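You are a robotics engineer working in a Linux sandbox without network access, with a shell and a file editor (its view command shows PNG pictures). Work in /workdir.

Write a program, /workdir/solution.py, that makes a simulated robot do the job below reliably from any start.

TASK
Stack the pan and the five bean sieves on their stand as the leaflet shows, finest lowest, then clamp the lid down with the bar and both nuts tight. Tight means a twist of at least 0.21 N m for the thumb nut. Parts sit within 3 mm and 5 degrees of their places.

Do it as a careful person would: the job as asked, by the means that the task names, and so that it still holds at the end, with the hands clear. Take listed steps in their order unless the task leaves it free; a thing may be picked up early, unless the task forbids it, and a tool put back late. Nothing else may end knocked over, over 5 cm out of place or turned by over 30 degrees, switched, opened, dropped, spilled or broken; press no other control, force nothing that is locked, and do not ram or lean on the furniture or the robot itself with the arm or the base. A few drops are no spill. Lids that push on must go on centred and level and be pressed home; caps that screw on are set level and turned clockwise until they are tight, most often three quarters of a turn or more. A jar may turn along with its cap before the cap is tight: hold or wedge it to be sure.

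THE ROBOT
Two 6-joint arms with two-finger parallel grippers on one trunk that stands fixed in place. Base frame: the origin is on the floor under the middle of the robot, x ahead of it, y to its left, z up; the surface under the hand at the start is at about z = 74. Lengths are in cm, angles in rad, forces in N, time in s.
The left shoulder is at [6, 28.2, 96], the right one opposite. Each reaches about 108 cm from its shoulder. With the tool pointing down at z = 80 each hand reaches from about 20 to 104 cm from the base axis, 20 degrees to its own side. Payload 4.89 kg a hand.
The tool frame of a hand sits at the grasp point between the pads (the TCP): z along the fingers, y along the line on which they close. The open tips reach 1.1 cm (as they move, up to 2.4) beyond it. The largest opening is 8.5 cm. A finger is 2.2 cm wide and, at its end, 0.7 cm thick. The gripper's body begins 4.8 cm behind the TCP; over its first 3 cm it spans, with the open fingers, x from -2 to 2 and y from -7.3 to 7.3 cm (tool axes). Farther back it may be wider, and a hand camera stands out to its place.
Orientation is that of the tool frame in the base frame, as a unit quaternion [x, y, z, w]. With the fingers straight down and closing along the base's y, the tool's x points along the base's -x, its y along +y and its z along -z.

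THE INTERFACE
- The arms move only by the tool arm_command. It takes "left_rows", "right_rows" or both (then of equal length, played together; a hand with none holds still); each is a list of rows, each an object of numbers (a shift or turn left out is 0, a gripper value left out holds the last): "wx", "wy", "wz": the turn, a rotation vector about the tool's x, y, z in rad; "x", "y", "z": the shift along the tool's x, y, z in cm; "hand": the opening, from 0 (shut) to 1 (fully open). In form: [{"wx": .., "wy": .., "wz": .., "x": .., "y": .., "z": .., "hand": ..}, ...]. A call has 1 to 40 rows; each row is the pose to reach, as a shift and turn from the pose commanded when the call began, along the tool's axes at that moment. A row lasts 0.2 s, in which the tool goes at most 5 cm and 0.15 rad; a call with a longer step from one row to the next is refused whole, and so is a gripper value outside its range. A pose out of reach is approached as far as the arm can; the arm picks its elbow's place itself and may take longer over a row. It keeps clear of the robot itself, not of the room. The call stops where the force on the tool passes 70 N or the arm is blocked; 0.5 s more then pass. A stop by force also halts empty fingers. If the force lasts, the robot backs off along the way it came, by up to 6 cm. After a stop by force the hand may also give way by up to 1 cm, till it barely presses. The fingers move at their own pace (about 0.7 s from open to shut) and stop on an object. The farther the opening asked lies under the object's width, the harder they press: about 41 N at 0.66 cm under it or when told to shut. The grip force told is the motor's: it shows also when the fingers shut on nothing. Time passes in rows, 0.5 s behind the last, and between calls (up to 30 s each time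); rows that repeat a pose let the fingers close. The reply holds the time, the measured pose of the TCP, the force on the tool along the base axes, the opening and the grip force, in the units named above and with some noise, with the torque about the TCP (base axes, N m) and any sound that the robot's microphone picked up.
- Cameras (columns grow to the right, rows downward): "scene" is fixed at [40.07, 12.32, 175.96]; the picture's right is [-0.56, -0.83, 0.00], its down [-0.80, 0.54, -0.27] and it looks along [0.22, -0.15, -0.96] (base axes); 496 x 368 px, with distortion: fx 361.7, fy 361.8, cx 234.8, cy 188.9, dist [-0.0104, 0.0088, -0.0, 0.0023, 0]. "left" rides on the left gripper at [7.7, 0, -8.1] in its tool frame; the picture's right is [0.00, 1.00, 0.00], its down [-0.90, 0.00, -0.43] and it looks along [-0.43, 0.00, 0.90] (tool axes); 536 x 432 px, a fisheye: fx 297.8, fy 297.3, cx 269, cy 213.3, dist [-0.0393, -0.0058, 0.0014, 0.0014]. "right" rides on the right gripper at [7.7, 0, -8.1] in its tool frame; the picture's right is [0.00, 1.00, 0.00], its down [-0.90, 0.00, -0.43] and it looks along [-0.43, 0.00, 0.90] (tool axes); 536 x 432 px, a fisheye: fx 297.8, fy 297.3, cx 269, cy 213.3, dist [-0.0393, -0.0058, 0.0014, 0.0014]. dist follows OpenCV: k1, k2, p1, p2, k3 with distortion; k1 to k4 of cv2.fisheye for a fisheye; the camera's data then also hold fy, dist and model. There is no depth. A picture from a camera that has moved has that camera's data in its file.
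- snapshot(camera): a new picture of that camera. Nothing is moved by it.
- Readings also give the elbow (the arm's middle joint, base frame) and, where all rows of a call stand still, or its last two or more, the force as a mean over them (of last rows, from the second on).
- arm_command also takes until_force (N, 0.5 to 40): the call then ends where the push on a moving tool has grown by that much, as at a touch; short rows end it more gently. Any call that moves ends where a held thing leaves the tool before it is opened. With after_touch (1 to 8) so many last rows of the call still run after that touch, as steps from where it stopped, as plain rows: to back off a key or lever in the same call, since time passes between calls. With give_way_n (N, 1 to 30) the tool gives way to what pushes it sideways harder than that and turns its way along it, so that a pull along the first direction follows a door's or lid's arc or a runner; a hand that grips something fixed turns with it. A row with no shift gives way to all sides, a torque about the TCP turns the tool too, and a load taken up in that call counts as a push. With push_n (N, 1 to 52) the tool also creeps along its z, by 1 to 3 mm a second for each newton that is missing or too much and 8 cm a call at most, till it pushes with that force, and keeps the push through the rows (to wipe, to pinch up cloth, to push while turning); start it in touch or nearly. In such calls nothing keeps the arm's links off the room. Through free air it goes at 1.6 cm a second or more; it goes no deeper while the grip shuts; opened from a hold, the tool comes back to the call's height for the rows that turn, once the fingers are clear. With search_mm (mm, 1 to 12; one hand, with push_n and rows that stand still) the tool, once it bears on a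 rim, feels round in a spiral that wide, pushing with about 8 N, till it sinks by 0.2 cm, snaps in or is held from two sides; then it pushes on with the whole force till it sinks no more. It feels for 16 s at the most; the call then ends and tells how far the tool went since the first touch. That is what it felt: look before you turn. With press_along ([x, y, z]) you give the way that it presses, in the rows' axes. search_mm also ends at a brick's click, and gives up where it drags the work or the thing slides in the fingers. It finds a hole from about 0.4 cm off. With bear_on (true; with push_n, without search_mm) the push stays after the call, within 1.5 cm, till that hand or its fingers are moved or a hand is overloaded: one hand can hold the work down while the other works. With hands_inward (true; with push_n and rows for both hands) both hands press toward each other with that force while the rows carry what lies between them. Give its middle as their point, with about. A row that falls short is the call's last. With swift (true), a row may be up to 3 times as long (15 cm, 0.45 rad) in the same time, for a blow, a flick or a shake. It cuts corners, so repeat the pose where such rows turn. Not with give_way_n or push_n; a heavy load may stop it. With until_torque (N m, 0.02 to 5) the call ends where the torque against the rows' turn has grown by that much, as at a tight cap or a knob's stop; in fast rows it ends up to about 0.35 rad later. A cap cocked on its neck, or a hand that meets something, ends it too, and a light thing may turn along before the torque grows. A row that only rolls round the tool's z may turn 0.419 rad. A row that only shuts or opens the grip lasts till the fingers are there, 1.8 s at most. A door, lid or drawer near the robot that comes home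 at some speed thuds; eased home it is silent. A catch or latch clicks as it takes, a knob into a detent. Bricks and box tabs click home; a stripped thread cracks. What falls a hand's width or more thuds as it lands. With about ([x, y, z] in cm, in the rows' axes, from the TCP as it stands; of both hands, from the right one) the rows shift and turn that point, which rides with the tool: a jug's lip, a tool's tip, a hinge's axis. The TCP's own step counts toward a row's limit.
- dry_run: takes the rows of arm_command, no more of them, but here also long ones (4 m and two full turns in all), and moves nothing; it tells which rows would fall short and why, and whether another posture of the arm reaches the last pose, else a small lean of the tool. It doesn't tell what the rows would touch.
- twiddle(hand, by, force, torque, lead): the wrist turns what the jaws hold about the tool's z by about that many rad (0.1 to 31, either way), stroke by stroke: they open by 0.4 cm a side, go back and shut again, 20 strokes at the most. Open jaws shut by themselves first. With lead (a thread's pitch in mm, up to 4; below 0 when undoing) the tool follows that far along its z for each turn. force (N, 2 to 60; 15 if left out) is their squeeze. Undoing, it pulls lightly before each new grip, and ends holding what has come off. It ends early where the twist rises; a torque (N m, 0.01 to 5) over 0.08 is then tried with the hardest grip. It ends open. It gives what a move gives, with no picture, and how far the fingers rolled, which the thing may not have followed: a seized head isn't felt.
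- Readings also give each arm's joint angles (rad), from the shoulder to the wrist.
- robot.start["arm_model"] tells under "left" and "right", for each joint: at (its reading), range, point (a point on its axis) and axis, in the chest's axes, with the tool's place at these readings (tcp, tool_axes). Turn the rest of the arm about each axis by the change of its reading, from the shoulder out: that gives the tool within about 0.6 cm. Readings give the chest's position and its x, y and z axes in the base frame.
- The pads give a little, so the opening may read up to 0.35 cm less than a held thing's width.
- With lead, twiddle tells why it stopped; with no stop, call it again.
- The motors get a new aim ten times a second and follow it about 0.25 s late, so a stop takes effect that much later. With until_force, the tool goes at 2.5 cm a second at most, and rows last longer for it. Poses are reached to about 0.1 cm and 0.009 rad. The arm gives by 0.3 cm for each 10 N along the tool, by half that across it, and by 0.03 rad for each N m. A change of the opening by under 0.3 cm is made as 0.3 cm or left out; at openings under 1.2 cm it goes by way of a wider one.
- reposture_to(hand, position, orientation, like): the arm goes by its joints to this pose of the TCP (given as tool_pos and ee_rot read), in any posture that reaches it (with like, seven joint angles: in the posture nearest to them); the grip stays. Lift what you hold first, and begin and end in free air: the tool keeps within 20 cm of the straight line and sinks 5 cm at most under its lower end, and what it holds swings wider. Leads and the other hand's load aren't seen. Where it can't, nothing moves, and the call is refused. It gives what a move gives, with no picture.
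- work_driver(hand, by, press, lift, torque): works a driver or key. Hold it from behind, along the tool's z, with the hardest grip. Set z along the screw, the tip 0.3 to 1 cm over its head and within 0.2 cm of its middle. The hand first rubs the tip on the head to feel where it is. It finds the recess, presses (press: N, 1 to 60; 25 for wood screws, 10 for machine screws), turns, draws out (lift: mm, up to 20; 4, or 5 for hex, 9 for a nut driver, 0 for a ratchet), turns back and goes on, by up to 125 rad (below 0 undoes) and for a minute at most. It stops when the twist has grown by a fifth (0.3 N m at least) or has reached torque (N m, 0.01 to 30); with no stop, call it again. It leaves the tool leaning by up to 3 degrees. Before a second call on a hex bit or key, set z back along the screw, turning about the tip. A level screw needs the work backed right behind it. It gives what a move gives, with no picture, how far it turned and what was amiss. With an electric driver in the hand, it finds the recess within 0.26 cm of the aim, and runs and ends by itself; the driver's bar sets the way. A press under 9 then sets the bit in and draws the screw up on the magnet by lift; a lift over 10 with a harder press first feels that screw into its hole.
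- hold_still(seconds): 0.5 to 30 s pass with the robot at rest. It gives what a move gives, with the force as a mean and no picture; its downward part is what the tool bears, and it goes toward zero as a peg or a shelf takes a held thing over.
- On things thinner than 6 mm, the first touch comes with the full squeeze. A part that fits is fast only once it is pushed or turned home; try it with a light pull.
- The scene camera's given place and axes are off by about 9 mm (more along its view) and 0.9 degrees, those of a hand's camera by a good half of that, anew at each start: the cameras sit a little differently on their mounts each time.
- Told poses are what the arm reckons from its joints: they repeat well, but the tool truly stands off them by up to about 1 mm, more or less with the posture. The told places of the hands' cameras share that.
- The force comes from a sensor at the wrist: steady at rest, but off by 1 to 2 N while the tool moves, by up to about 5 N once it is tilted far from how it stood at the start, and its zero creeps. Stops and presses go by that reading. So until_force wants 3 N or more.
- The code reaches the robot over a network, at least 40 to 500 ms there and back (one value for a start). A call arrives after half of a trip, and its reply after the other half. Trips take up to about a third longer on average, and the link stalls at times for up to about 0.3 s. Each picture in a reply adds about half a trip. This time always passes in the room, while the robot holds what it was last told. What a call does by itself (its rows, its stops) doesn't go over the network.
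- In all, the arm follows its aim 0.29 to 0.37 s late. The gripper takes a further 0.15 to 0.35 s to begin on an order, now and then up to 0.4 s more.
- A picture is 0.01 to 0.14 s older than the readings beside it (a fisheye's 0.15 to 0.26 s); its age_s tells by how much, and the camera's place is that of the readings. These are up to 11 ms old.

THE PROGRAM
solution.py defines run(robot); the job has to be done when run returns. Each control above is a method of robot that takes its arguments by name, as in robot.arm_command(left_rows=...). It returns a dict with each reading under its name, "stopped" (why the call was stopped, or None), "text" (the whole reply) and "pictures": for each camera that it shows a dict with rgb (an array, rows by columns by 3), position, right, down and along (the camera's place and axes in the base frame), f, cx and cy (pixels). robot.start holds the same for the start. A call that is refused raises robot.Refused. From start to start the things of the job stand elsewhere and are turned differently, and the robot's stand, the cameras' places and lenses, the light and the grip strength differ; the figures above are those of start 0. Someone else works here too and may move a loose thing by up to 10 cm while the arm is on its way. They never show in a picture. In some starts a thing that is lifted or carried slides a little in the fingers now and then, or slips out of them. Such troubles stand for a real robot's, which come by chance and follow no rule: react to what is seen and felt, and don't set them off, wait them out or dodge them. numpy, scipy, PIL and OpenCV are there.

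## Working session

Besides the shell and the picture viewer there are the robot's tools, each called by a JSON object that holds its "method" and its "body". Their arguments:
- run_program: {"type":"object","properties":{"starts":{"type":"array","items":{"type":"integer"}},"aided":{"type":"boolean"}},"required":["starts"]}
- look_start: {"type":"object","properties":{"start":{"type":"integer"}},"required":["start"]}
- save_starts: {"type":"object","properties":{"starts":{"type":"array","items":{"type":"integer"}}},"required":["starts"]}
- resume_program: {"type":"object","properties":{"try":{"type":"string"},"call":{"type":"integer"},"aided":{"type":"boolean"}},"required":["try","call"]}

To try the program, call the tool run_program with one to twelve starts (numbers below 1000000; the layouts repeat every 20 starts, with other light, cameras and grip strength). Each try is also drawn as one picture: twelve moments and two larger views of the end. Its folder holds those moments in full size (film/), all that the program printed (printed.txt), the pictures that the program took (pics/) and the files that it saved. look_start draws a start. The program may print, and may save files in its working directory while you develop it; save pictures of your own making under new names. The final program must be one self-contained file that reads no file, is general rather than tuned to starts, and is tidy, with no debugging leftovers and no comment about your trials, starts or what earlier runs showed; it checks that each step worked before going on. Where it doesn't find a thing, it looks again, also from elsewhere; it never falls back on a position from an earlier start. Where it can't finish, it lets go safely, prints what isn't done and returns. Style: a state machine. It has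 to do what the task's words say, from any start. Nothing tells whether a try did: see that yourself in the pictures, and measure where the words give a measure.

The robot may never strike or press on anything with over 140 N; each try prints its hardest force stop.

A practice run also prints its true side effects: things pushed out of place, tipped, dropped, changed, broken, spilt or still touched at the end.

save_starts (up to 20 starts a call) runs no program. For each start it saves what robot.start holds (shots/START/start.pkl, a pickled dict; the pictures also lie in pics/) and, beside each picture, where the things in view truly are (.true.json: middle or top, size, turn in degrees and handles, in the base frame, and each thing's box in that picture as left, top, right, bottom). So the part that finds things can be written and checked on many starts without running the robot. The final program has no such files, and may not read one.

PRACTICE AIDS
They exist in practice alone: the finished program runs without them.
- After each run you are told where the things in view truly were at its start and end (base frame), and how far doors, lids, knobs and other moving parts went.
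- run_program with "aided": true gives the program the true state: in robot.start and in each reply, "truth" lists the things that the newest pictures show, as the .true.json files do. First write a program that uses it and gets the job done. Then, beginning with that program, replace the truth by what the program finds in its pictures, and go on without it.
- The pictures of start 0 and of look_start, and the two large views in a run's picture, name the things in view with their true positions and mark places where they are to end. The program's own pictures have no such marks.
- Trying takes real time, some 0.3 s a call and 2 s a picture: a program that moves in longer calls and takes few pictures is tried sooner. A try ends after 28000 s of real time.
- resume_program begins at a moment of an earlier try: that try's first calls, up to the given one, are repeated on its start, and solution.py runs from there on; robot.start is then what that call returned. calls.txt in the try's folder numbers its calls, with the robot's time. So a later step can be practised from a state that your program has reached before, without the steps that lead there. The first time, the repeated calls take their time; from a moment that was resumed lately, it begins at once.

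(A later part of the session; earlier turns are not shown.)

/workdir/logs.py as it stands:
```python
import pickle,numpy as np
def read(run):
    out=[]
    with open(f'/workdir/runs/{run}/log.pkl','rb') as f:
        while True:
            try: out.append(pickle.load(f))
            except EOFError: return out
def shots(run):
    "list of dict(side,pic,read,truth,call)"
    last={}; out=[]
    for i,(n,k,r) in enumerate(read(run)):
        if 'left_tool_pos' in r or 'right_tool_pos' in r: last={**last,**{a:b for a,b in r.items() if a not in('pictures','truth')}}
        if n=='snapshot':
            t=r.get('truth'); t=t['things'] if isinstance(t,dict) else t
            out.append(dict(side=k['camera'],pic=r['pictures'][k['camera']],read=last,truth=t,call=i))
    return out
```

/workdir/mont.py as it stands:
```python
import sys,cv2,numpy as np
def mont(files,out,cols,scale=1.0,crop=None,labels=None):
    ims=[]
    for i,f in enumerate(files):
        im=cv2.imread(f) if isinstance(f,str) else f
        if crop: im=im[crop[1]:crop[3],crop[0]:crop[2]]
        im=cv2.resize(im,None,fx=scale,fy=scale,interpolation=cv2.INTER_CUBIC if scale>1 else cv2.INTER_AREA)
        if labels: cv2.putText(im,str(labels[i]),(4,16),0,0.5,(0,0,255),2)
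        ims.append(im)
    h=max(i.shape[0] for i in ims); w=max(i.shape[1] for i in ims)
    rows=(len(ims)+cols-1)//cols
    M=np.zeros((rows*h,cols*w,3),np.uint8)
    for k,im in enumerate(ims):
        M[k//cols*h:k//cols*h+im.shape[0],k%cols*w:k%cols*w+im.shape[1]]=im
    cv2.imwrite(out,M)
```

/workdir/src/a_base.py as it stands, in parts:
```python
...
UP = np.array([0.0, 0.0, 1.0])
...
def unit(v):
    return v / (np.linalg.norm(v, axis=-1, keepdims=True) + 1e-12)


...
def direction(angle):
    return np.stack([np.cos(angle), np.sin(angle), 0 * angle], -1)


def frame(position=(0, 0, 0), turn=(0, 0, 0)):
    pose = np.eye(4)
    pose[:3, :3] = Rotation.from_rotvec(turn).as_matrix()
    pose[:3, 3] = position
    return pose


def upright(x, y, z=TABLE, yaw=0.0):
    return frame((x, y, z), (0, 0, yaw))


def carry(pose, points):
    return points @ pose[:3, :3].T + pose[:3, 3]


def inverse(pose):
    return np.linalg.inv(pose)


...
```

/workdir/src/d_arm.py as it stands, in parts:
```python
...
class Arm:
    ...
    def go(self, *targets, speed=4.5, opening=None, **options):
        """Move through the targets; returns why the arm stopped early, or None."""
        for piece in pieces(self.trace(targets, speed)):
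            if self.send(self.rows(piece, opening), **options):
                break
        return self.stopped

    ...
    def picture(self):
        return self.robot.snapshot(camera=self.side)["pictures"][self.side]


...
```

View /workdir/v/a.png

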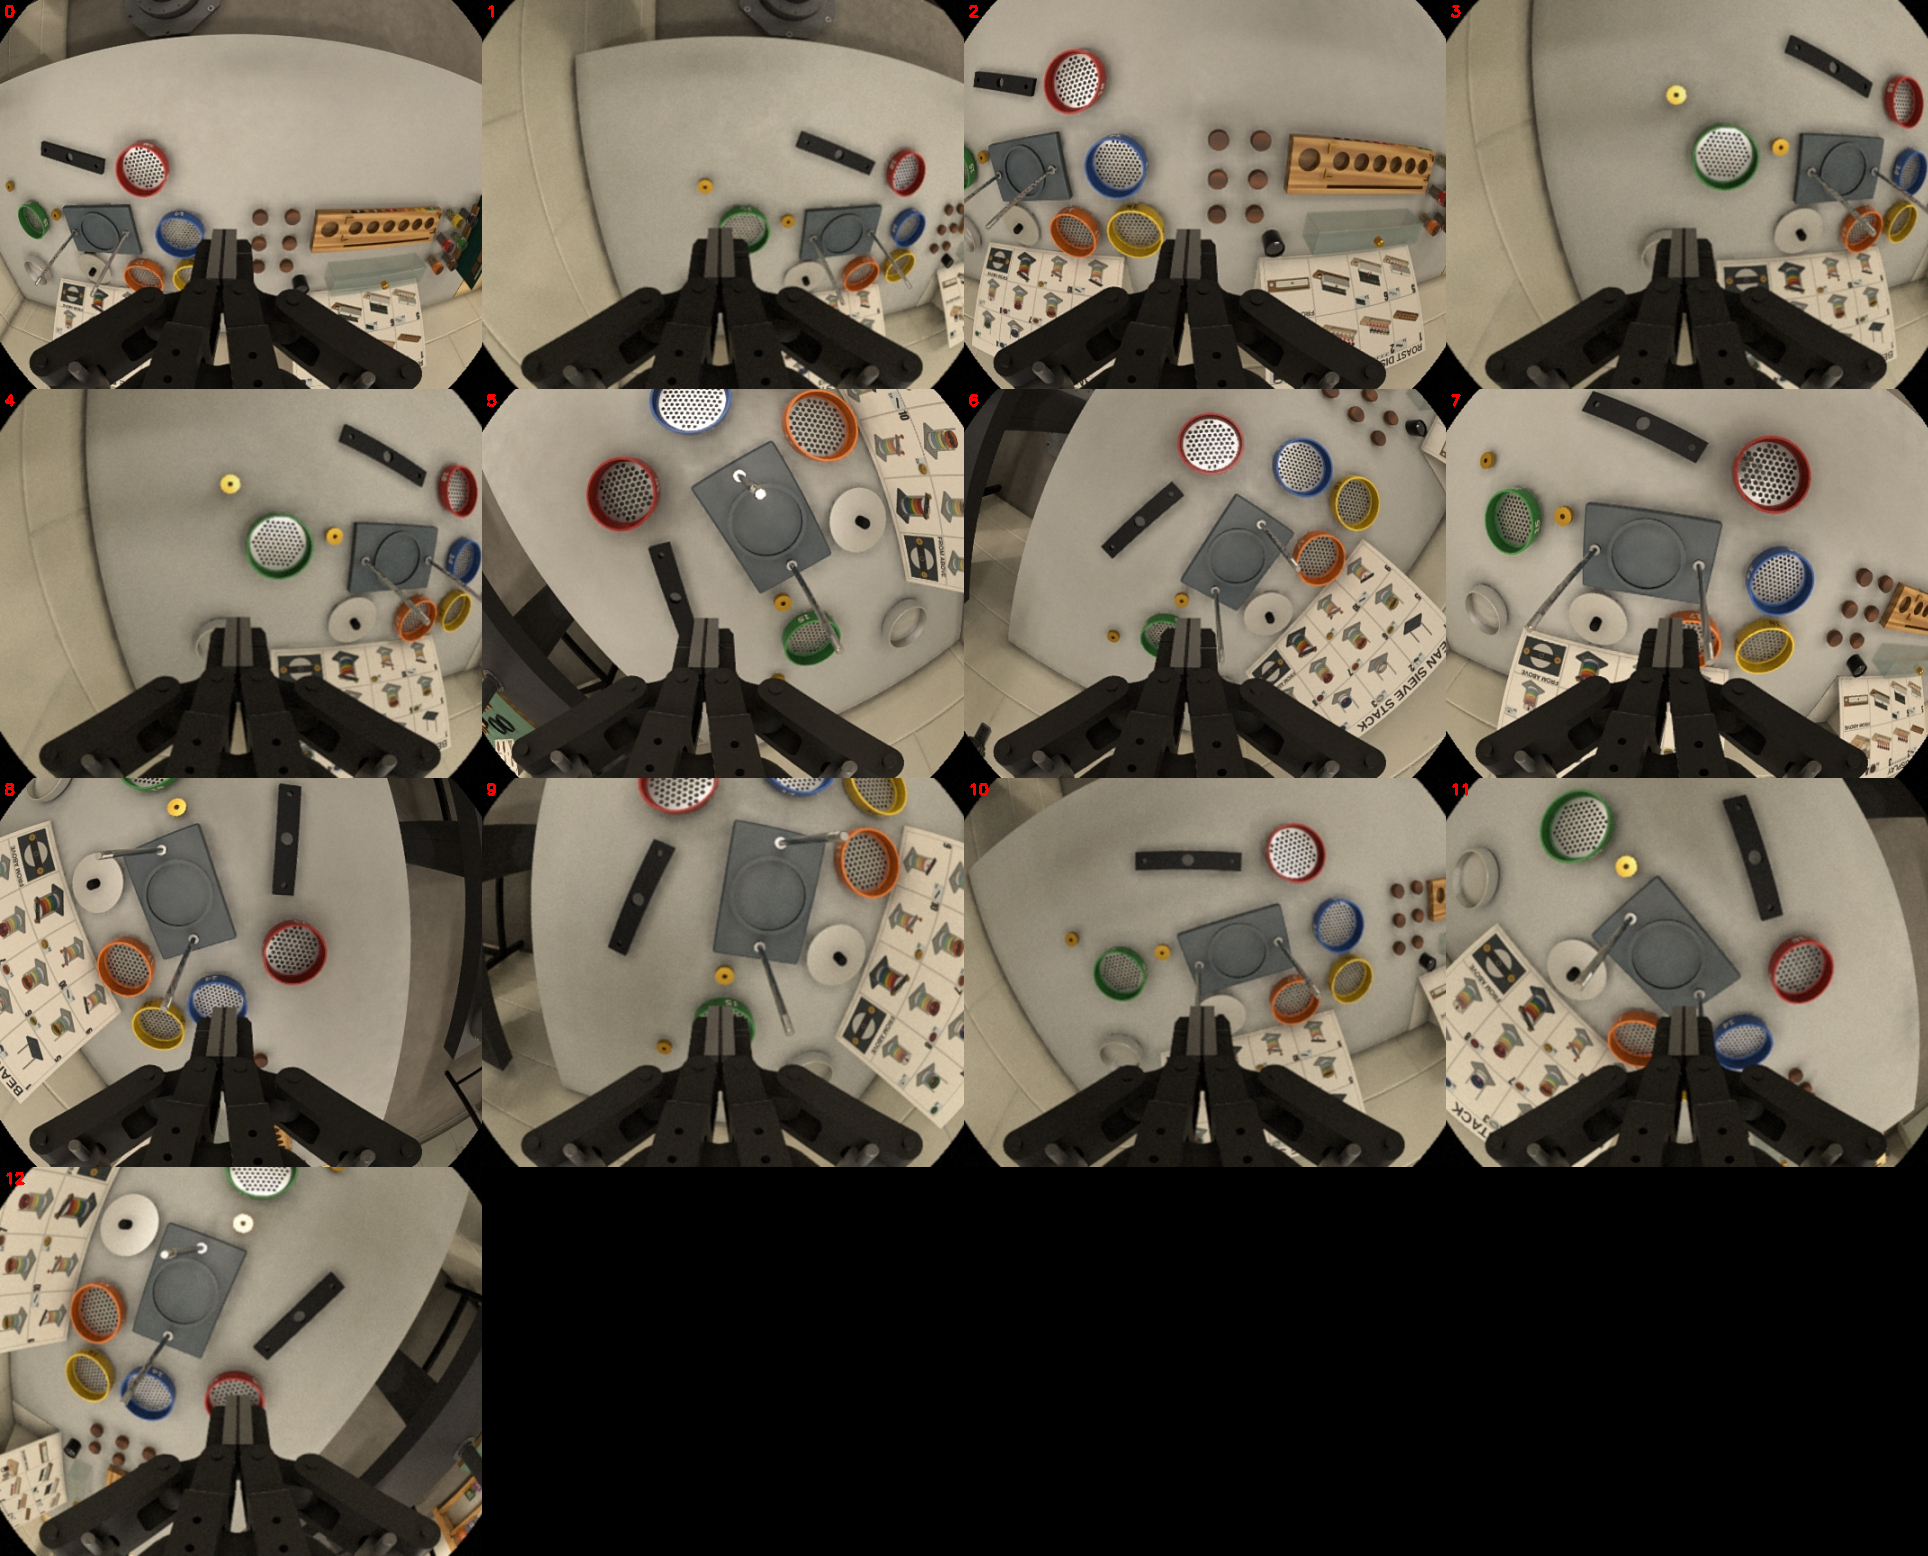

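```bash
cd /workdir && cat > src/b_model.py <<'E'
# ---------------------------------------------------------------- the parts

BRIGHT = np.ones(3) / 3
ANY = np.zeros(3)


def tint(hue):
    """Weights on red, green and blue that answer to a hue and not to grey."""
    return np.cos(np.radians(hue - np.array([0, 120, 240]))) * 2 / 3


class Solid:
    """An upright cylinder (one half size) or box (two), or a hole of that form.

    `tone` is the colour measure that falls from inside to outside of its edges, None if these are not used.
    """

    def __init__(self, half, low, high, tone=None, x=0.0, hole=False, bevel=0.0, sides=False, spacing=0.4):
        self.half, self.round = np.broadcast_to(half, 2), np.isscalar(half)
        self.low, self.high, self.middle = low, high, np.array([x, 0.0, 0.0])
        self.tone, self.hole, self.bevel, self.sides = tone, hole, bevel, sides
        if self.round:
            count = max(16, int(2 * np.pi * half / spacing))
            self.outward = direction(np.arange(count) * 2 * np.pi / count)
            self.rim = self.middle + half * self.outward
        else:
            rims, normals = [], []
            for k in range(4):
                steps = np.arange(-1, 1, spacing / half[1 - k % 2])[1:] * (half[1 - k % 2] - bevel)
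                normal, along = direction(k * np.pi / 2), direction((k + 1) * np.pi / 2)
                rims.append(self.middle + half[k % 2] * normal + np.outer(steps, along))
                normals.append(np.tile(normal, (len(steps), 1)))
            self.rim, self.outward = np.vstack(rims), np.vstack(normals)
        if hole:
            self.outward = -self.outward

    def edges(self, eye):
        """Points of its outline as seen from the eye, with their tangents and the way out of the material."""
        outward, along = self.outward, np.cross(UP, self.outward)
        facing = np.sum((eye - self.rim) * outward, 1) > 0
        points = self.rim + np.outer(np.where(facing, self.low, self.high), UP)
        if self.bevel:
            normal = unit(np.cross(along, points - eye))
            normal *= np.sign(np.sum(normal * outward, 1))[:, None]
            points += self.bevel * (normal - outward - np.outer(np.where(facing, -1, 1), UP))
        if self.hole:
            share = (np.where(facing, self.high, self.low) - eye[2]) / (points[:, 2] - eye[2])
            through = eye + share[:, None] * (points - eye) - self.middle
            keep = np.hypot(through[:, 0], through[:, 1]) < self.half[0]
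            points, along, outward = points[keep], along[keep], outward[keep]
        if self.sides:
            heights = np.outer(np.arange(self.low + 0.2, self.high - 0.1, 0.4), UP)
            for side in np.outer((1, -1), unit(np.cross(UP, eye - self.middle))):
                points = np.vstack([points, self.middle + self.half[0] * side + heights])
                along = np.vstack([along, np.tile(UP, (len(heights), 1))])
                outward = np.vstack([outward, np.tile(side, (len(heights), 1))])
        return points, along, outward

    def hides(self, eye, points, margin):
        """Which points lie behind it, seen from the eye."""
        start, ray = eye - self.middle, points - eye + 1e-9
        lower = np.r_[-self.half, self.low] - margin
        upper = np.r_[self.half, self.high] + margin
        a, b = (lower - start) / ray, (upper - start) / ray
        enter, leave = np.minimum(a, b).max(1), np.maximum(a, b).min(1)
        if self.round:
            square = np.sum(ray[:, :2] ** 2, 1)
            nearest = -(ray[:, :2] @ start[:2]) / square
            chord = np.sqrt(np.maximum(nearest ** 2 - (start[:2] @ start[:2] - upper[0] ** 2) / square, 0))
            enter, leave = np.maximum(enter, nearest - chord), np.minimum(leave, nearest + chord)
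        return np.maximum(enter, 0) < np.minimum(leave, 1)

    def distance(self, points):
        flat = np.abs((points - self.middle)[:, :2])
        beside = np.linalg.norm(flat, axis=1, keepdims=True) - self.half[0] if self.round else flat - self.half
        gaps = np.column_stack([beside, np.maximum(self.low - points[:, 2], points[:, 2] - self.high)])
        return np.linalg.norm(np.maximum(gaps, 0), axis=1) + np.minimum(gaps.max(1), 0)


class Part:
    """A thing of the job: what it looks like, and where it was last seen."""

    def __init__(self, name, kind, solids, hue=None):
        self.name, self.kind, self.solids, self.hue = name, kind, solids, hue
        self.round = solids[0].round
        self.pose = None

    def edges(self, eye):
        found = []
        for solid in self.solids:
            if solid.tone is not None:
                points, along, outward = solid.edges(eye)
                keep = np.ones(len(points), bool)
                for other in self.solids:
                    if other is not solid and not other.hole and not solid.hole:
                        keep &= ~other.hides(eye, points + 0.25 * outward, 0.02)
                found.append(np.hstack([points, along, outward, np.tile(solid.tone, (len(points), 1))])[keep])
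        return np.hsplit(np.vstack(found), 4)


RING, WALL, PITCH, SPIGOT = 5.35, 0.35, 2.8, 0.8
PLATE, ROD, ROD_TOP = 2.0, 7.6, 22.3
NUT, NUT_HEIGHT, BAR_HEIGHT, LID_TOP = 1.47, 1.6, 1.2, 1.2
SIEVES = {"blue": 215, "green": 125, "yellow": 50, "orange": 22, "red": 0}      # finest first; hue


def ring(name, hue=None):
    tone = ANY if hue is None else tint(hue)
    return Part(name, "ring", [Solid(RING, SPIGOT, SPIGOT + PITCH, tone),
                               Solid(RING - WALL, 1.0, SPIGOT + PITCH, tone, hole=True)], hue)


def lid():
    return Part("lid", "lid", [Solid(RING, SPIGOT, LID_TOP, ANY),
                               Solid(0.9, LID_TOP, 3.5, -BRIGHT, sides=True, spacing=0.2)])


def bar():
    holes = [Solid(radius, 0, BAR_HEIGHT, -BRIGHT, x, hole=True) for radius, x in ((0.5, -ROD), (1.05, 0), (0.5, ROD))]
    return Part("bar", "bar", [Solid((9.2, 1.7), 0, BAR_HEIGHT, -BRIGHT, spacing=0.3), *holes])


def nut(name):
    return Part(name, "nut", [Solid(NUT, 0, NUT_HEIGHT, ANY, spacing=0.2),
                              Solid(0.41, NUT_HEIGHT - 0.01, NUT_HEIGHT, ANY, hole=True)])


def stand():
    solids = [Solid((9.8, 6.6), 0, PLATE, -BRIGHT, bevel=0.3)]
    for x in (-ROD, ROD):
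        solids += [Solid(0.8, PLATE, PLATE + 0.8, ANY, x), Solid(0.4, PLATE + 0.8, ROD_TOP, ANY, x, sides=True)]
    return Part("stand", "stand", solids)


def hand_solids(width):
    """The gripper as boxes, each with its frame in the tool's."""
    solids = [(frame(), Solid((2.0, 4.0), -9.0, -4.8))]
    for side in (-1, 1):
        for near, far, depth, low, high in ((0, 0.7, 1.1, -1.4, 2.4), (0.3, 1.5, 1.35, -3.0, 1.3),
                                            (0.2, 7.3 - width / 2, 2.0, -9.0, -2.2)):
            solids.append((frame((0, side * (width + near + far) / 2, 0)), Solid((depth, (far - near) / 2), low, high)))
    return solids


E
cat > src/c_vision.py <<'E'
# ---------------------------------------------------------------- seeing

class View:
    """A picture from a hand's fisheye camera, with its colours taken relative to the table's."""

    def __init__(self, picture, arm):
        self.arm, self.hand = arm, arm.pose.copy()
        axes = Rotation.from_matrix(np.column_stack([picture["right"], picture["down"], picture["along"]]))
        self.told = frame(picture["position"], axes.as_rotvec())
        self.focus = np.array([picture["f"], picture["fy"]])
        self.centre = np.array([picture["cx"], picture["cy"]])
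        self.lens = np.r_[np.ravel(picture["dist"])[3::-1], 1.0]
        self.fingers = [(self.hand @ place, solid) for place, solid in hand_solids(arm.width)]
        pixels = picture["rgb"][:260:3, 40:-40:3].reshape(-1, 3).astype(float)
        level = pixels.mean(1)
        plain = (np.ptp(pixels, axis=1) < 0.35 * level) & (level > np.percentile(level, 35)) & (pixels.max(1) < 250)
        self.white = np.median(pixels[plain if plain.any() else slice(None)], axis=0)
        self.image = (picture["rgb"] / self.white).astype(np.float32)

    @property
    def camera(self):
        return self.told @ frame(self.arm.mount[:3], self.arm.mount[3:])

    def project(self, points):
        q = carry(inverse(self.camera), points)
        radius = np.hypot(q[..., 0], q[..., 1]) + 1e-9
        angle = np.minimum(np.arctan2(radius, q[..., 2]), 1.5)
        return q[..., :2] * (angle * np.polyval(self.lens, angle ** 2) / radius)[..., None] * self.focus + self.centre

    def shows(self, points, others=()):
        """Which points are in the picture and hidden neither by the fingers nor by the other parts."""
        pixels, eye = self.project(points), self.camera[:3, 3]
        seen = np.all((pixels > 3) & (pixels < np.array(self.image.shape[1::-1]) - 4), 1)
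        seen &= np.linalg.norm((pixels - self.centre) / self.focus, axis=1) < 0.95
        for pose, solid in self.fingers + [(part.pose, solid) for part in others for solid in part.solids]:
            if not solid.hole:
                back = inverse(pose)
                seen &= ~solid.hides(carry(back, eye), carry(back, points + 0.4 * unit(eye - points)), 0.12)
        return seen

    def sample(self, pixels):
        pixels = pixels.astype(np.float32)
        return cv2.remap(self.image, pixels[..., 0], pixels[..., 1], cv2.INTER_CUBIC, borderMode=cv2.BORDER_REPLICATE)


class Outline:
    """The edges that a part at a supposed pose has in one view, and the contrast across each of them."""

    STEP = 0.5

    def __init__(self, view, part, pose, others=(), reach=0.0):
        self.view, self.part, self.pose = view, part, pose
        points, along, outward, tone = part.edges(carry(inverse(pose), view.camera[:3, 3]))
        seen = view.shows(carry(pose, points), others)
        self.count, self.share = int(seen.sum()), seen.mean()
        if self.count < 8:
            self.count = 0
            return
        self.points, tone = carry(pose, points[seen]), tone[seen]
        self.pixels = view.project(self.points)
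        slope = np.stack([view.project(self.points + 0.01 * axis) - self.pixels for axis in np.eye(3)], -1) / 0.01
        along = unit(np.einsum("nij,nj->ni", slope, along[seen] @ pose[:3, :3].T))
        self.normal = along[:, ::-1] * (1, -1)
        self.normal *= np.sign(np.einsum("ni,nij,nj->n", self.normal, slope, outward[seen] @ pose[:3, :3].T))[:, None]
        self.gain = np.einsum("ni,nij->nj", self.normal, slope)
        self.half = int((reach * np.linalg.norm(self.gain, axis=1).max() + 4) / self.STEP)
        across = np.arange(-self.half - 1, self.half + 2) * self.STEP
        line = self.pixels[:, None] + self.normal[:, None] * across[:, None]
        self.colours = sum(view.sample(line + k * along[:, None]) for k in (-1, 0, 1)) / 3
        fall = self.colours[:, :-2] - self.colours[:, 2:]
        self.contrast = np.where(tone.any(1)[:, None], np.maximum(np.einsum("nkc,nc->nk", fall, tone), 0),
                                 np.linalg.norm(fall, axis=2) / np.sqrt(3))

    def motion(self, pose):
        """Pixels by which each edge moves per shift and turn of the given frame, along its own axes."""
        return np.hstack([self.gain @ pose[:3, :3], np.cross(self.points - pose[:3, 3], self.gain) @ pose[:3, :3]])

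    def score(self, moves):
        """How much contrast the edges meet after each of several moves (edges by moves, in pixels)."""
        index = np.clip(np.rint(moves / self.STEP).astype(int) + self.half, 0, 2 * self.half)
        return np.take_along_axis(self.contrast / (self.contrast + 0.05), index, 1).sum(0)

    def offsets(self, window):
        """How far off the picture has each edge, in pixels, and whether it has one there at all."""
        c, rows = self.contrast, np.arange(self.count)
        across = (np.arange(c.shape[1]) - self.half) * self.STEP
        peak = np.zeros_like(c)
        peak[:, 1:-1] = c[:, 1:-1] * ((c[:, 1:-1] >= c[:, :-2]) & (c[:, 1:-1] > c[:, 2:]))
        peak *= (np.abs(across) <= window) / (1 + (across / window) ** 2)
        best = np.clip(peak.argmax(1), 1, c.shape[1] - 2)
        before, top, after = c[rows, best - 1], c[rows, best], c[rows, best + 1]
        between = np.clip(0.5 * (before - after) / np.minimum(before - 2 * top + after, -1e-6), -0.5, 0.5)
        return across[best] + between * self.STEP, (peak.max(1) > 0) & (top > 0.02)

    def weights(self, window):
        offsets, found = self.offsets(window)
        return offsets, found / (1 + (offsets / (0.35 * window)) ** 2)

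    def match(self):
        """Share of the edges that the picture has where they should be."""
        if not self.count:
            return 0.0
        offsets, found = self.offsets(2.5)
        limit = max(1.0, 0.07 * np.median(np.linalg.norm(self.gain, axis=1)))
        return np.mean(found & (np.abs(offsets) < limit))


def moved(pose, twist):
    return pose @ frame(twist[:3], twist[3:])


def outlines(views, part, pose, others, reach=0.0):
    return [line for line in (Outline(view, part, pose, others, reach) for view in views) if line.count]


def slide(views, part, pose, others, reach):
    """The pose, moved level by up to `reach` to where the part's edges meet most contrast."""
    lines = outlines(views, part, pose, others, 1.5 * reach)
    steps = np.linspace(-reach, reach, 15)
    turns = [0.0] if part.round else np.linspace(-reach, reach, 9) / 14
    twists = np.array([(x, y, 0, 0, 0, turn) for x in steps for y in steps for turn in turns])
    if not lines:
        return pose
    return moved(pose, twists[np.argmax(sum(line.score(line.motion(pose) @ twists.T) for line in lines))])


def settle(views, part, pose, others, freedom, windows=(2.5, 2.0, 1.5, 1.5)):
    """Least squares on the edges; `freedom` is how far each shift and turn may be expected to go."""
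    freedom, total = np.asarray(freedom, float), np.zeros(6)
    for window in windows:
        normal, right = np.eye(6), -total / (freedom + 1e-9)
        for line in outlines(views, part, pose, others):
            offsets, weights = line.weights(window)
            motion = line.motion(pose) * freedom
            normal += 0.3 * motion.T @ (motion * weights[:, None])
            right += 0.3 * motion.T @ (offsets * weights)
        twist = np.linalg.solve(normal, right) * freedom
        pose, total = moved(pose, twist), total + twist
    return pose


def level_freedom(part):
    return np.array([2, 2, 0, 0, 0, 0 if part.round else 0.2])


def fit(views, part, pose, others=(), reach=0.6):
    """The pose of a part that stands level near the given pose."""
    while reach > 0.15:
        pose, reach = slide(views, part, pose, others, reach), reach / 2.5
    return settle(views, part, pose, others, level_freedom(part))


def calibrate(arm, views, parts, others):
    """Find how the camera really sits on the hand, from several views of the same parts.

    Returns the poses of the parts as this arm sees them.
    """
    poses = [part.pose for part in parts]
    own = {(i, view): fit([view], part, part.pose, others(part), 1.2) for i, part in enumerate(parts) for view in views}
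    spread = np.r_[0.5, 0.5, 0.7, 0.012, 0.012, 0.012, np.concatenate([level_freedom(part) for part in parts]), 0.5]
    for window in (3, 3, 3, 2.5, 2, 1.5, 1.5, 1.5):
        normal, right = np.eye(len(spread)), np.zeros(len(spread))
        right[:6] = -arm.mount / spread[:6]
        for i, part in enumerate(parts):
            for view in views:
                line = Outline(view, part, own.get((i, view), poses[i]), others(part))
                if line.share < 0.4 or not line.count or (window < 3 and line.match() < 0.4):
                    continue
                offsets, weights = line.weights(window)
                if own:
                    there = carry(poses[i] @ inverse(line.pose), line.points)
                    gap = np.sum((line.points - there) * line.gain, 1)
                    offsets, weights = offsets + gap, weights * (line.match() > 0.4) / (1 + np.mean(gap ** 2) / 25)
                motion = np.zeros((line.count, len(spread)))
                motion[:, :6] = -line.motion(view.camera)
                motion[:, 6 * i + 6:6 * i + 12] = line.motion(poses[i])
                motion[:, -1] = 1
                motion *= spread
                normal += 0.1 * motion.T @ (motion * weights[:, None])
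                right += 0.1 * motion.T @ (offsets * weights)
        step = np.linalg.solve(normal, right) * spread
        arm.mount = arm.mount + step[:6]
        poses = [moved(pose, twist) for pose, twist in zip(poses, step[6:-1].reshape(-1, 6))]
        own = {}
    return poses


E
cat > dev.py <<'E'
import numpy as np,cv2,time
np.set_printoptions(suppress=True,linewidth=220,precision=3)
from logs import *; from mont import mont
import glob,os
for _f in sorted(glob.glob('/workdir/src/[a-h]_*.py')): exec(compile(open(_f).read(),_f,'exec'))
class FakeArm:
    def __init__(s,side): s.side=side; s.mount=np.zeros(6)
def mkview(s,arms):
    side=s.get('side') or s['cam']; a=arms[side]; r=s['read']
    a.pose=frame(r[side+'_tool_pos'],Rotation.from_quat(r[side+'_ee_rot']).as_rotvec()); a.width=r[side+'_width']
    v=View(s['pic'],a); v.rgb=s['pic']['rgb']; v.s=s; v.side=side; return v
def mkparts(truth):
    out=[]
    for t in truth:
        n=t['name']; p=None
        if 'stand' in n and 'sieve' in n: p=stand()
        elif 'pan' in n: p=ring('pan')
        elif 'lid' in n: p=lid()
        elif 'sieve' in n and n.split()[0] in SIEVES: p=ring(n.split()[0],SIEVES[n.split()[0]])
        elif 'clamp bar' in n: p=bar()
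        elif 'thumb nut' in n: p=nut('nut')
        if p: p.pose=upright(*t['centre'][:2],t['foot_top_z'][0],np.radians(t['yaw'])); p.true=p.pose.copy(); out.append(p)
    return out
def alltruth(S):
    T={}
    for s in S:
        for t in s['truth'] or []: T.setdefault((t['name'],round(t['centre'][0]),round(t['centre'][1])),t)
    return list(T.values())
def overlay(v,items,sc=2,others=None,crop=None):
    im=cv2.resize(v.rgb[...,::-1].copy(),None,fx=sc,fy=sc,interpolation=cv2.INTER_CUBIC)
    for part,pose in items:
        l=Outline(v,part,pose,[p for p in (others or []) if p is not part])
        if not l.count: continue
        o,f=l.offsets(2.5)
        for u,g in zip(l.pixels,f&(abs(o)<1)):
            cv2.circle(im,tuple(np.round(((u+.5)*sc-.5)*16).astype(int)),14,(0,255,0) if g else (255,0,255),-1,cv2.LINE_AA,4)
    if crop: im=im[crop[1]*sc:crop[3]*sc,crop[0]*sc:crop[2]*sc]
    return im
RUNS=['007_start%d'%i for i in(1,2,3,7,10,12,15,16)]
E
cat > t1.py <<'E'
from dev import *
for run in RUNS:
    S=shots(run); arms={s:FakeArm(s) for s in('left','right')}; V=[mkview(s,arms) for s in S]
    parts=mkparts(alltruth(S)); others=lambda p:[q for q in parts if q is not p]
    for side,vs in(('left',V[5:9]),('right',V[9:13])):
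        t=time.time(); use=[p for p in parts if p.name not in('pan','lid','nut')]
        poses=calibrate(arms[side],vs,use,others); t=time.time()-t
        print(run,side,'mount',arms[side].mount[:3],arms[side].mount[3:]*1000,'%.1fs'%t)
        print('   ',' '.join('%s(%.2f,%.2f)'%(p.name[:3],*(q-p.true)[:2,3]) for p,q in zip(use,poses)))
        pp={p:q for p,q in zip(use,poses)}
        # per-view consistency
        e=[]
        for p in parts:
            q=pp.get(p); q=fit(vs,p,p.true,others(p)) if q is None else q
            d=[(np.linalg.norm((fit([v],p,q,others(p),0.1)-q)[:2,3]),Outline(v,p,q,others(p)).match()) for v in vs if Outline(v,p,q,others(p)).share>.6]
            if d: e.append('%s %.2f m%.2f'%(p.name[:3],max(x[0] for x in d),min(x[1] for x in d)))
        print('   ',' | '.join(e))
    if run.endswith('t15'): mont([overlay(V[i],[(p,fit(V[9:13],p,p.true,others(p))) for p in parts],2,parts) for i in(9,11)],'v/a.png',2,scale=0.9)
E
python3 t1.py
```

```text
007_start1 left mount [0.204 0.24  0.437] [-6.897 -4.105  1.712] 1.4s
    sta(-0.10,-0.01) blu(-0.19,0.20) gre(-0.07,-0.10) yel(-0.12,0.14) ora(-0.02,0.07) red(-0.18,0.09) bar(-0.13,0.02)
    sta 0.03 m0.83 | pan 0.02 m0.59 | blu 0.02 m0.73 | gre 0.00 m0.71 | yel 0.01 m0.69 | ora 0.03 m0.70 | red 0.02 m0.56 | lid 0.05 m0.76 | bar 0.01 m0.99 | nut 0.07 m0.73 | nut 0.10 m0.83
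007_start1 right mount [-0.011 -0.454 -0.155] [2.314 3.846 4.886] 1.2s
    sta(0.08,-0.02) blu(-0.07,0.29) gre(0.15,-0.06) yel(0.00,0.13) ora(0.17,0.10) red(-0.02,0.08) bar(0.06,-0.01)
    sta 0.02 m0.82 | pan 0.02 m0.65 | blu 0.05 m0.67 | gre 0.01 m0.68 | yel 0.02 m0.73 | ora 0.02 m0.68 | red 0.02 m0.68 | lid 0.03 m0.87 | bar 0.02 m1.00 | nut 0.04 m0.79 | nut 0.06 m0.69
007_start2 left mount [ 0.54  -0.103  0.356] [-10.023   1.475   6.579] 1.1s
    sta(-0.02,-0.14) blu(0.05,-0.01) gre(0.07,-0.26) yel(0.04,-0.05) ora(0.11,-0.16) red(-0.16,-0.14) bar(-0.10,-0.24)
    sta 0.03 m0.77 | pan 0.08 m0.62 | blu 0.03 m0.66 | gre 0.04 m0.73 | yel 0.02 m0.72 | ora 0.03 m0.71 | red 0.04 m0.69 | lid 0.04 m0.76 | bar 0.02 m0.99 | nut 0.05 m0.69 | nut 0.02 m0.79
007_start2 right mount [ 0.365 -0.085 -0.197] [-6.539  4.763  8.582] 1.1s
    sta(-0.04,0.20) blu(0.05,0.50) gre(0.13,0.23) yel(-0.06,0.33) ora(0.10,0.26) red(-0.20,0.26) bar(-0.12,0.10)
    sta 0.03 m0.88 | pan 0.04 m0.61 | blu 0.03 m0.66 | yel 0.02 m0.74 | ora 0.06 m0.67 | red 0.06 m0.62 | lid 0.05 m0.85 | bar 0.04 m0.98 | nut 0.08 m0.63 | nut 0.05 m0.69
007_start3 left mount [-0.273  0.375 -0.3  ] [-8.315  2.369  1.282] 1.2s
    sta(-0.18,0.01) blu(0.04,0.21) gre(-0.30,-0.06) yel(0.02,0.07) ora(-0.04,-0.02) red(-0.10,0.12) bar(-0.17,0.05)
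    sta 0.02 m0.86 | pan 0.08 m0.62 | blu 0.03 m0.68 | gre 0.01 m0.73 | yel 0.02 m0.70 | ora 0.03 m0.70 | red 0.04 m0.64 | lid 0.06 m0.81 | bar 0.02 m1.00 | nut 0.12 m0.69 | nut 0.05 m0.71
007_start3 right mount [ 0.393  0.3   -0.207] [ 0.855  9.129 -4.795] 1.1s
    sta(0.04,-0.12) blu(0.34,0.07) gre(-0.08,-0.26) yel(0.23,-0.15) ora(0.22,-0.12) red(0.15,-0.01) bar(0.07,-0.07)
    sta 0.06 m0.87 | pan 0.02 m0.63 | blu 0.02 m0.66 | gre 0.01 m0.67 | yel 0.02 m0.69 | ora 0.06 m0.67 | red 0.04 m0.67 | lid 0.09 m0.85 | bar 0.01 m0.98 | nut 0.06 m0.79 | nut 0.06 m0.82
007_start7 left mount [ 0.419  0.325 -1.133] [-10.863   1.409   3.654] 1.3s
    sta(0.08,-0.01) blu(0.35,0.08) gre(-0.18,-0.01) yel(0.36,-0.01) ora(0.32,-0.15) red(0.11,0.20) bar(0.05,0.04)
    sta 0.02 m0.85 | pan 0.04 m0.63 | blu 0.05 m0.64 | gre 0.01 m0.71 | yel 0.05 m0.71 | ora 0.01 m0.63 | red 0.03 m0.62 | lid 0.03 m0.89 | bar 0.01 m0.96 | nut 0.04 m0.84 | nut 0.07 m0.74
007_start7 right mount [0.264 0.035 0.309] [ 1.856 -2.983  2.951] 1.3s
    sta(-0.01,-0.01) blu(0.20,0.19) gre(-0.17,-0.05) yel(0.20,0.13) ora(0.23,-0.03) red(-0.01,0.17) bar(-0.03,0.03)
    sta 0.07 m0.74 | pan 0.06 m0.59 | blu 0.04 m0.64 | gre 0.01 m0.70 | yel 0.04 m0.73 | ora 0.02 m0.69 | red 0.03 m0.71 | lid 0.06 m0.86 | bar 0.01 m0.97 | nut 0.05 m0.62 | nut 0.04 m0.74
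007_start10 left mount [ 0.138  0.091 -0.352] [-0.603 -0.256  0.868] 1.3s
    sta(0.10,-0.06) blu(0.16,-0.01) gre(0.01,-0.16) yel(0.25,0.03) ora(0.22,-0.09) red(0.10,0.08) bar(0.05,-0.08)
    sta 0.03 m0.85 | pan 0.15 m0.64 | blu 0.05 m0.67 | gre 0.01 m0.75 | yel 0.00 m0.74 | ora 0.02 m0.70 | red 0.02 m0.61 | lid 0.05 m0.85 | bar 0.02 m0.99 | nut 0.05 m0.82 | nut 0.03 m0.69
007_start10 right mount [-0.806 -0.276  0.822] [-11.005   7.226  10.651] 1.3s
    sta(-0.01,-0.03) blu(0.08,0.04) gre(-0.11,-0.19) yel(0.11,0.02) ora(0.14,-0.05) red(0.01,0.13) bar(-0.06,-0.07)
    sta 0.03 m0.89 | pan 0.06 m0.58 | blu 0.02 m0.66 | gre 0.02 m0.72 | yel 0.02 m0.76 | ora 0.02 m0.72 | red 0.03 m0.67 | lid 0.03 m0.84 | bar 0.02 m0.98 | nut 0.07 m0.77 | nut 0.04 m0.90
007_start12 left mount [-0.434 -0.601 -0.403] [4.785 5.66  5.598] 1.2s
    sta(0.06,0.02) blu(0.13,0.33) gre(0.13,-0.03) yel(-0.03,0.02) ora(0.12,0.09) red(0.14,0.10) bar(0.03,0.19)
    sta 0.03 m0.79 | pan 0.09 m0.67 | blu 0.02 m0.70 | gre 0.04 m0.71 | ora 0.05 m0.71 | red 0.02 m0.72 | lid 0.02 m0.65 | bar 0.04 m0.99 | nut 0.11 m0.64 | nut 0.06 m0.79
007_start12 right mount [-0.161 -0.208 -0.057] [-7.378 10.776 -0.245] 1.2s
    sta(-0.07,-0.13) blu(-0.03,0.22) gre(0.06,-0.15) yel(-0.12,-0.10) ora(-0.10,-0.12) red(0.01,-0.06) bar(-0.10,0.02)
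    sta 0.02 m0.85 | pan 0.17 m0.52 | blu 0.03 m0.67 | gre 0.08 m0.69 | yel 0.00 m0.75 | ora 0.04 m0.71 | red 0.03 m0.68 | lid 0.07 m0.55 | bar 0.05 m0.99 | nut 0.07 m0.69 | nut 0.05 m0.81
007_start15 left mount [ 0.689 -0.232 -0.717] [-4.155 12.278  1.89 ] 1.4s
    sta(-0.10,0.04) blu(-0.06,0.14) gre(-0.05,-0.11) yel(-0.08,0.14) ora(-0.06,0.09) red(-0.20,0.08) bar(-0.12,-0.02)
    sta 0.02 m0.85 | pan 0.10 m0.78 | blu 0.02 m0.66 | gre 0.01 m0.70 | yel 0.05 m0.65 | ora 0.03 m0.63 | red 0.02 m0.54 | lid 0.08 m0.86 | bar 0.03 m1.00 | nut 0.03 m0.69 | nut 0.04 m0.68
007_start15 right mount [ 0.157  0.021 -0.667] [6.737 6.004 1.847] 1.3s
    sta(0.16,-0.04) blu(0.09,0.07) gre(0.37,-0.18) yel(0.03,0.16) ora(0.19,0.12) red(-0.03,-0.10) bar(0.18,-0.23)
    sta 0.04 m0.83 | pan 0.01 m0.68 | blu 0.03 m0.64 | gre 0.04 m0.64 | yel 0.04 m0.69 | ora 0.05 m0.69 | red 0.01 m0.61 | lid 0.07 m0.87 | bar 0.03 m0.99 | nut 0.06 m0.81 | nut 0.15 m0.94
007_start16 left mount [ 0.14   0.141 -0.156] [ 3.849 -4.803  6.728] 1.3s
    sta(0.18,0.07) blu(0.21,0.11) gre(0.11,-0.07) yel(0.25,0.17) ora(0.26,0.07) red(0.16,0.08) bar(0.11,0.00)
    sta 0.03 m0.85 | pan 0.06 m0.50 | blu 0.02 m0.66 | gre 0.01 m0.70 | yel 0.01 m0.71 | ora 0.01 m0.70 | red 0.05 m0.64 | lid 0.04 m0.84 | bar 0.03 m1.00 | nut 0.05 m0.79 | nut 0.00 m1.00
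007_start16 right mount [-0.202  0.618  0.111] [-5.61  -0.37  -1.698] 1.3s
    sta(-0.03,0.01) blu(-0.09,0.17) gre(-0.01,-0.13) yel(-0.12,0.25) ora(0.01,0.12) red(-0.13,0.03) bar(-0.06,-0.11)
    sta 0.07 m0.86 | pan 0.04 m0.72 | blu 0.01 m0.65 | gre 0.03 m0.66 | yel 0.01 m0.74 | ora 0.02 m0.69 | red 0.02 m0.68 | lid 0.07 m0.81 | bar 0.02 m0.99 | nut 0.06 m0.82 | nut 0.01 m0.82
```

View /workdir/v/a.png

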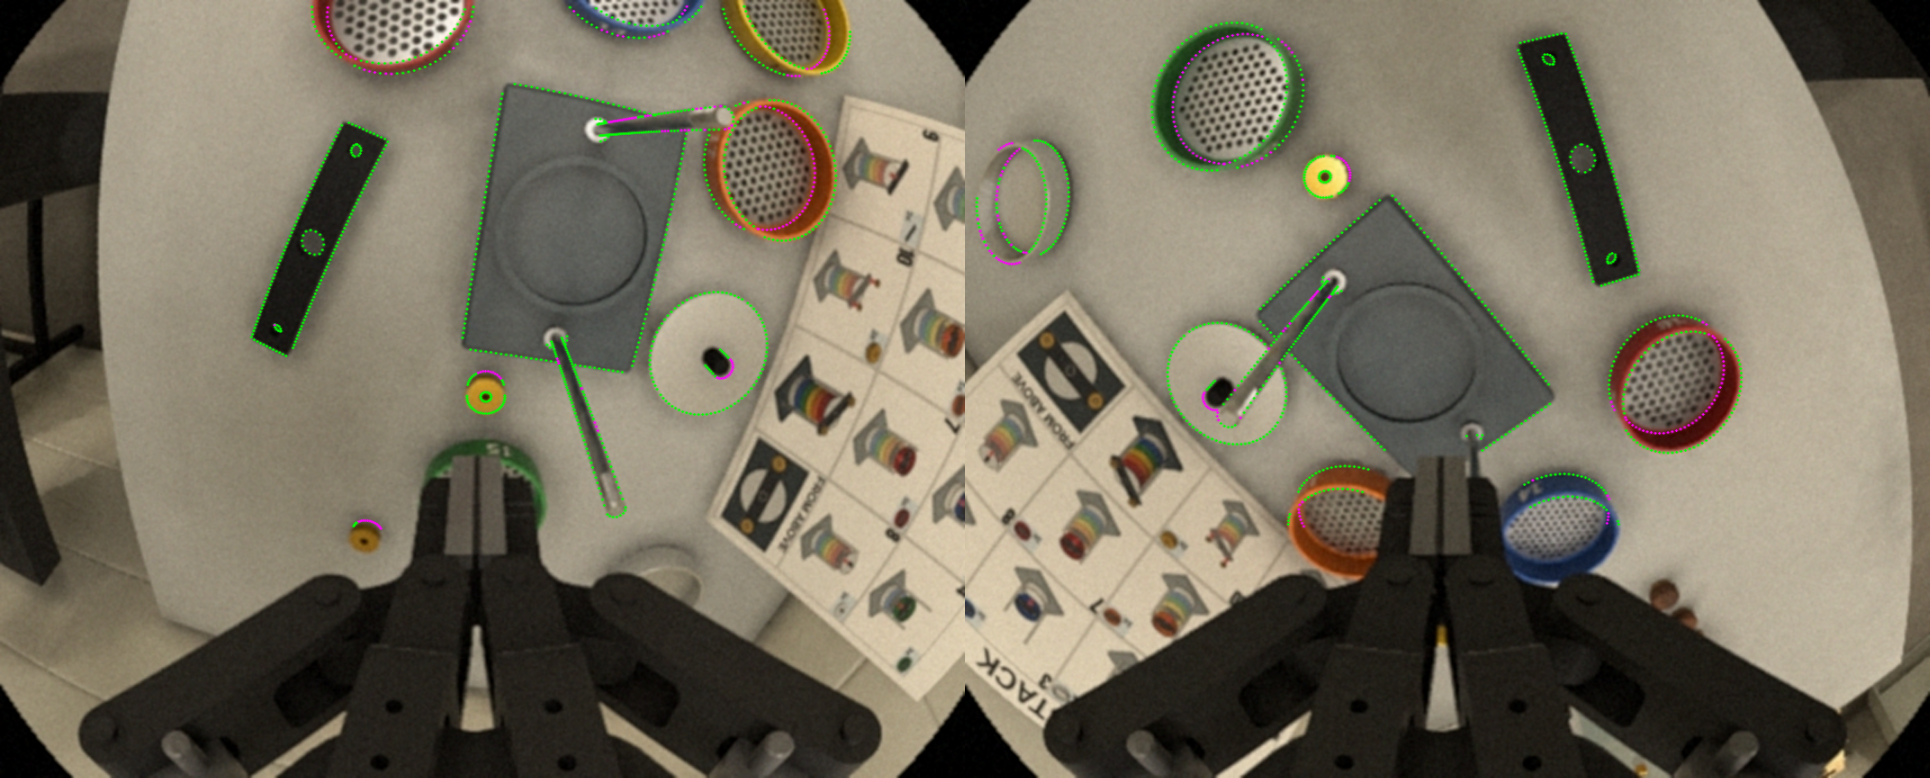

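```bash
cd /workdir && python3 -c "
from mont import *
r='runs/005_start0'; r4='runs/004_start0'
a=cv2.imread(r+'/snap_011.png')[140:400,250:536]; b=cv2.imread(r+'/snap_001.png')[140:400,250:536]
c=cv2.imread(r+'/snap_045.png')[230:350,200:340]; d=cv2.imread(r+'/snap_044.png')[170:260,220:320];e=cv2.imread(r+'/snap_031.png')[230:350,200:340]
g=lambda im:(255*(im/255.)**0.7).astype('uint8')
R=lambda im,s:cv2.resize(g(im),None,fx=s,fy=s,interpolation=cv2.INTER_CUBIC)
mont([R(a,3),R(b,3)],'v/a.png',2); mont([R(c,4),R(d,5),R(e,4)],'v/b.png',3)
mont(['v/a.png','v/b.png'],'v/a.png',1)
im=cv2.imread('v/a.png'); cv2.imwrite('v/a.png',im[:1270])"
```

```text
(no output)
```

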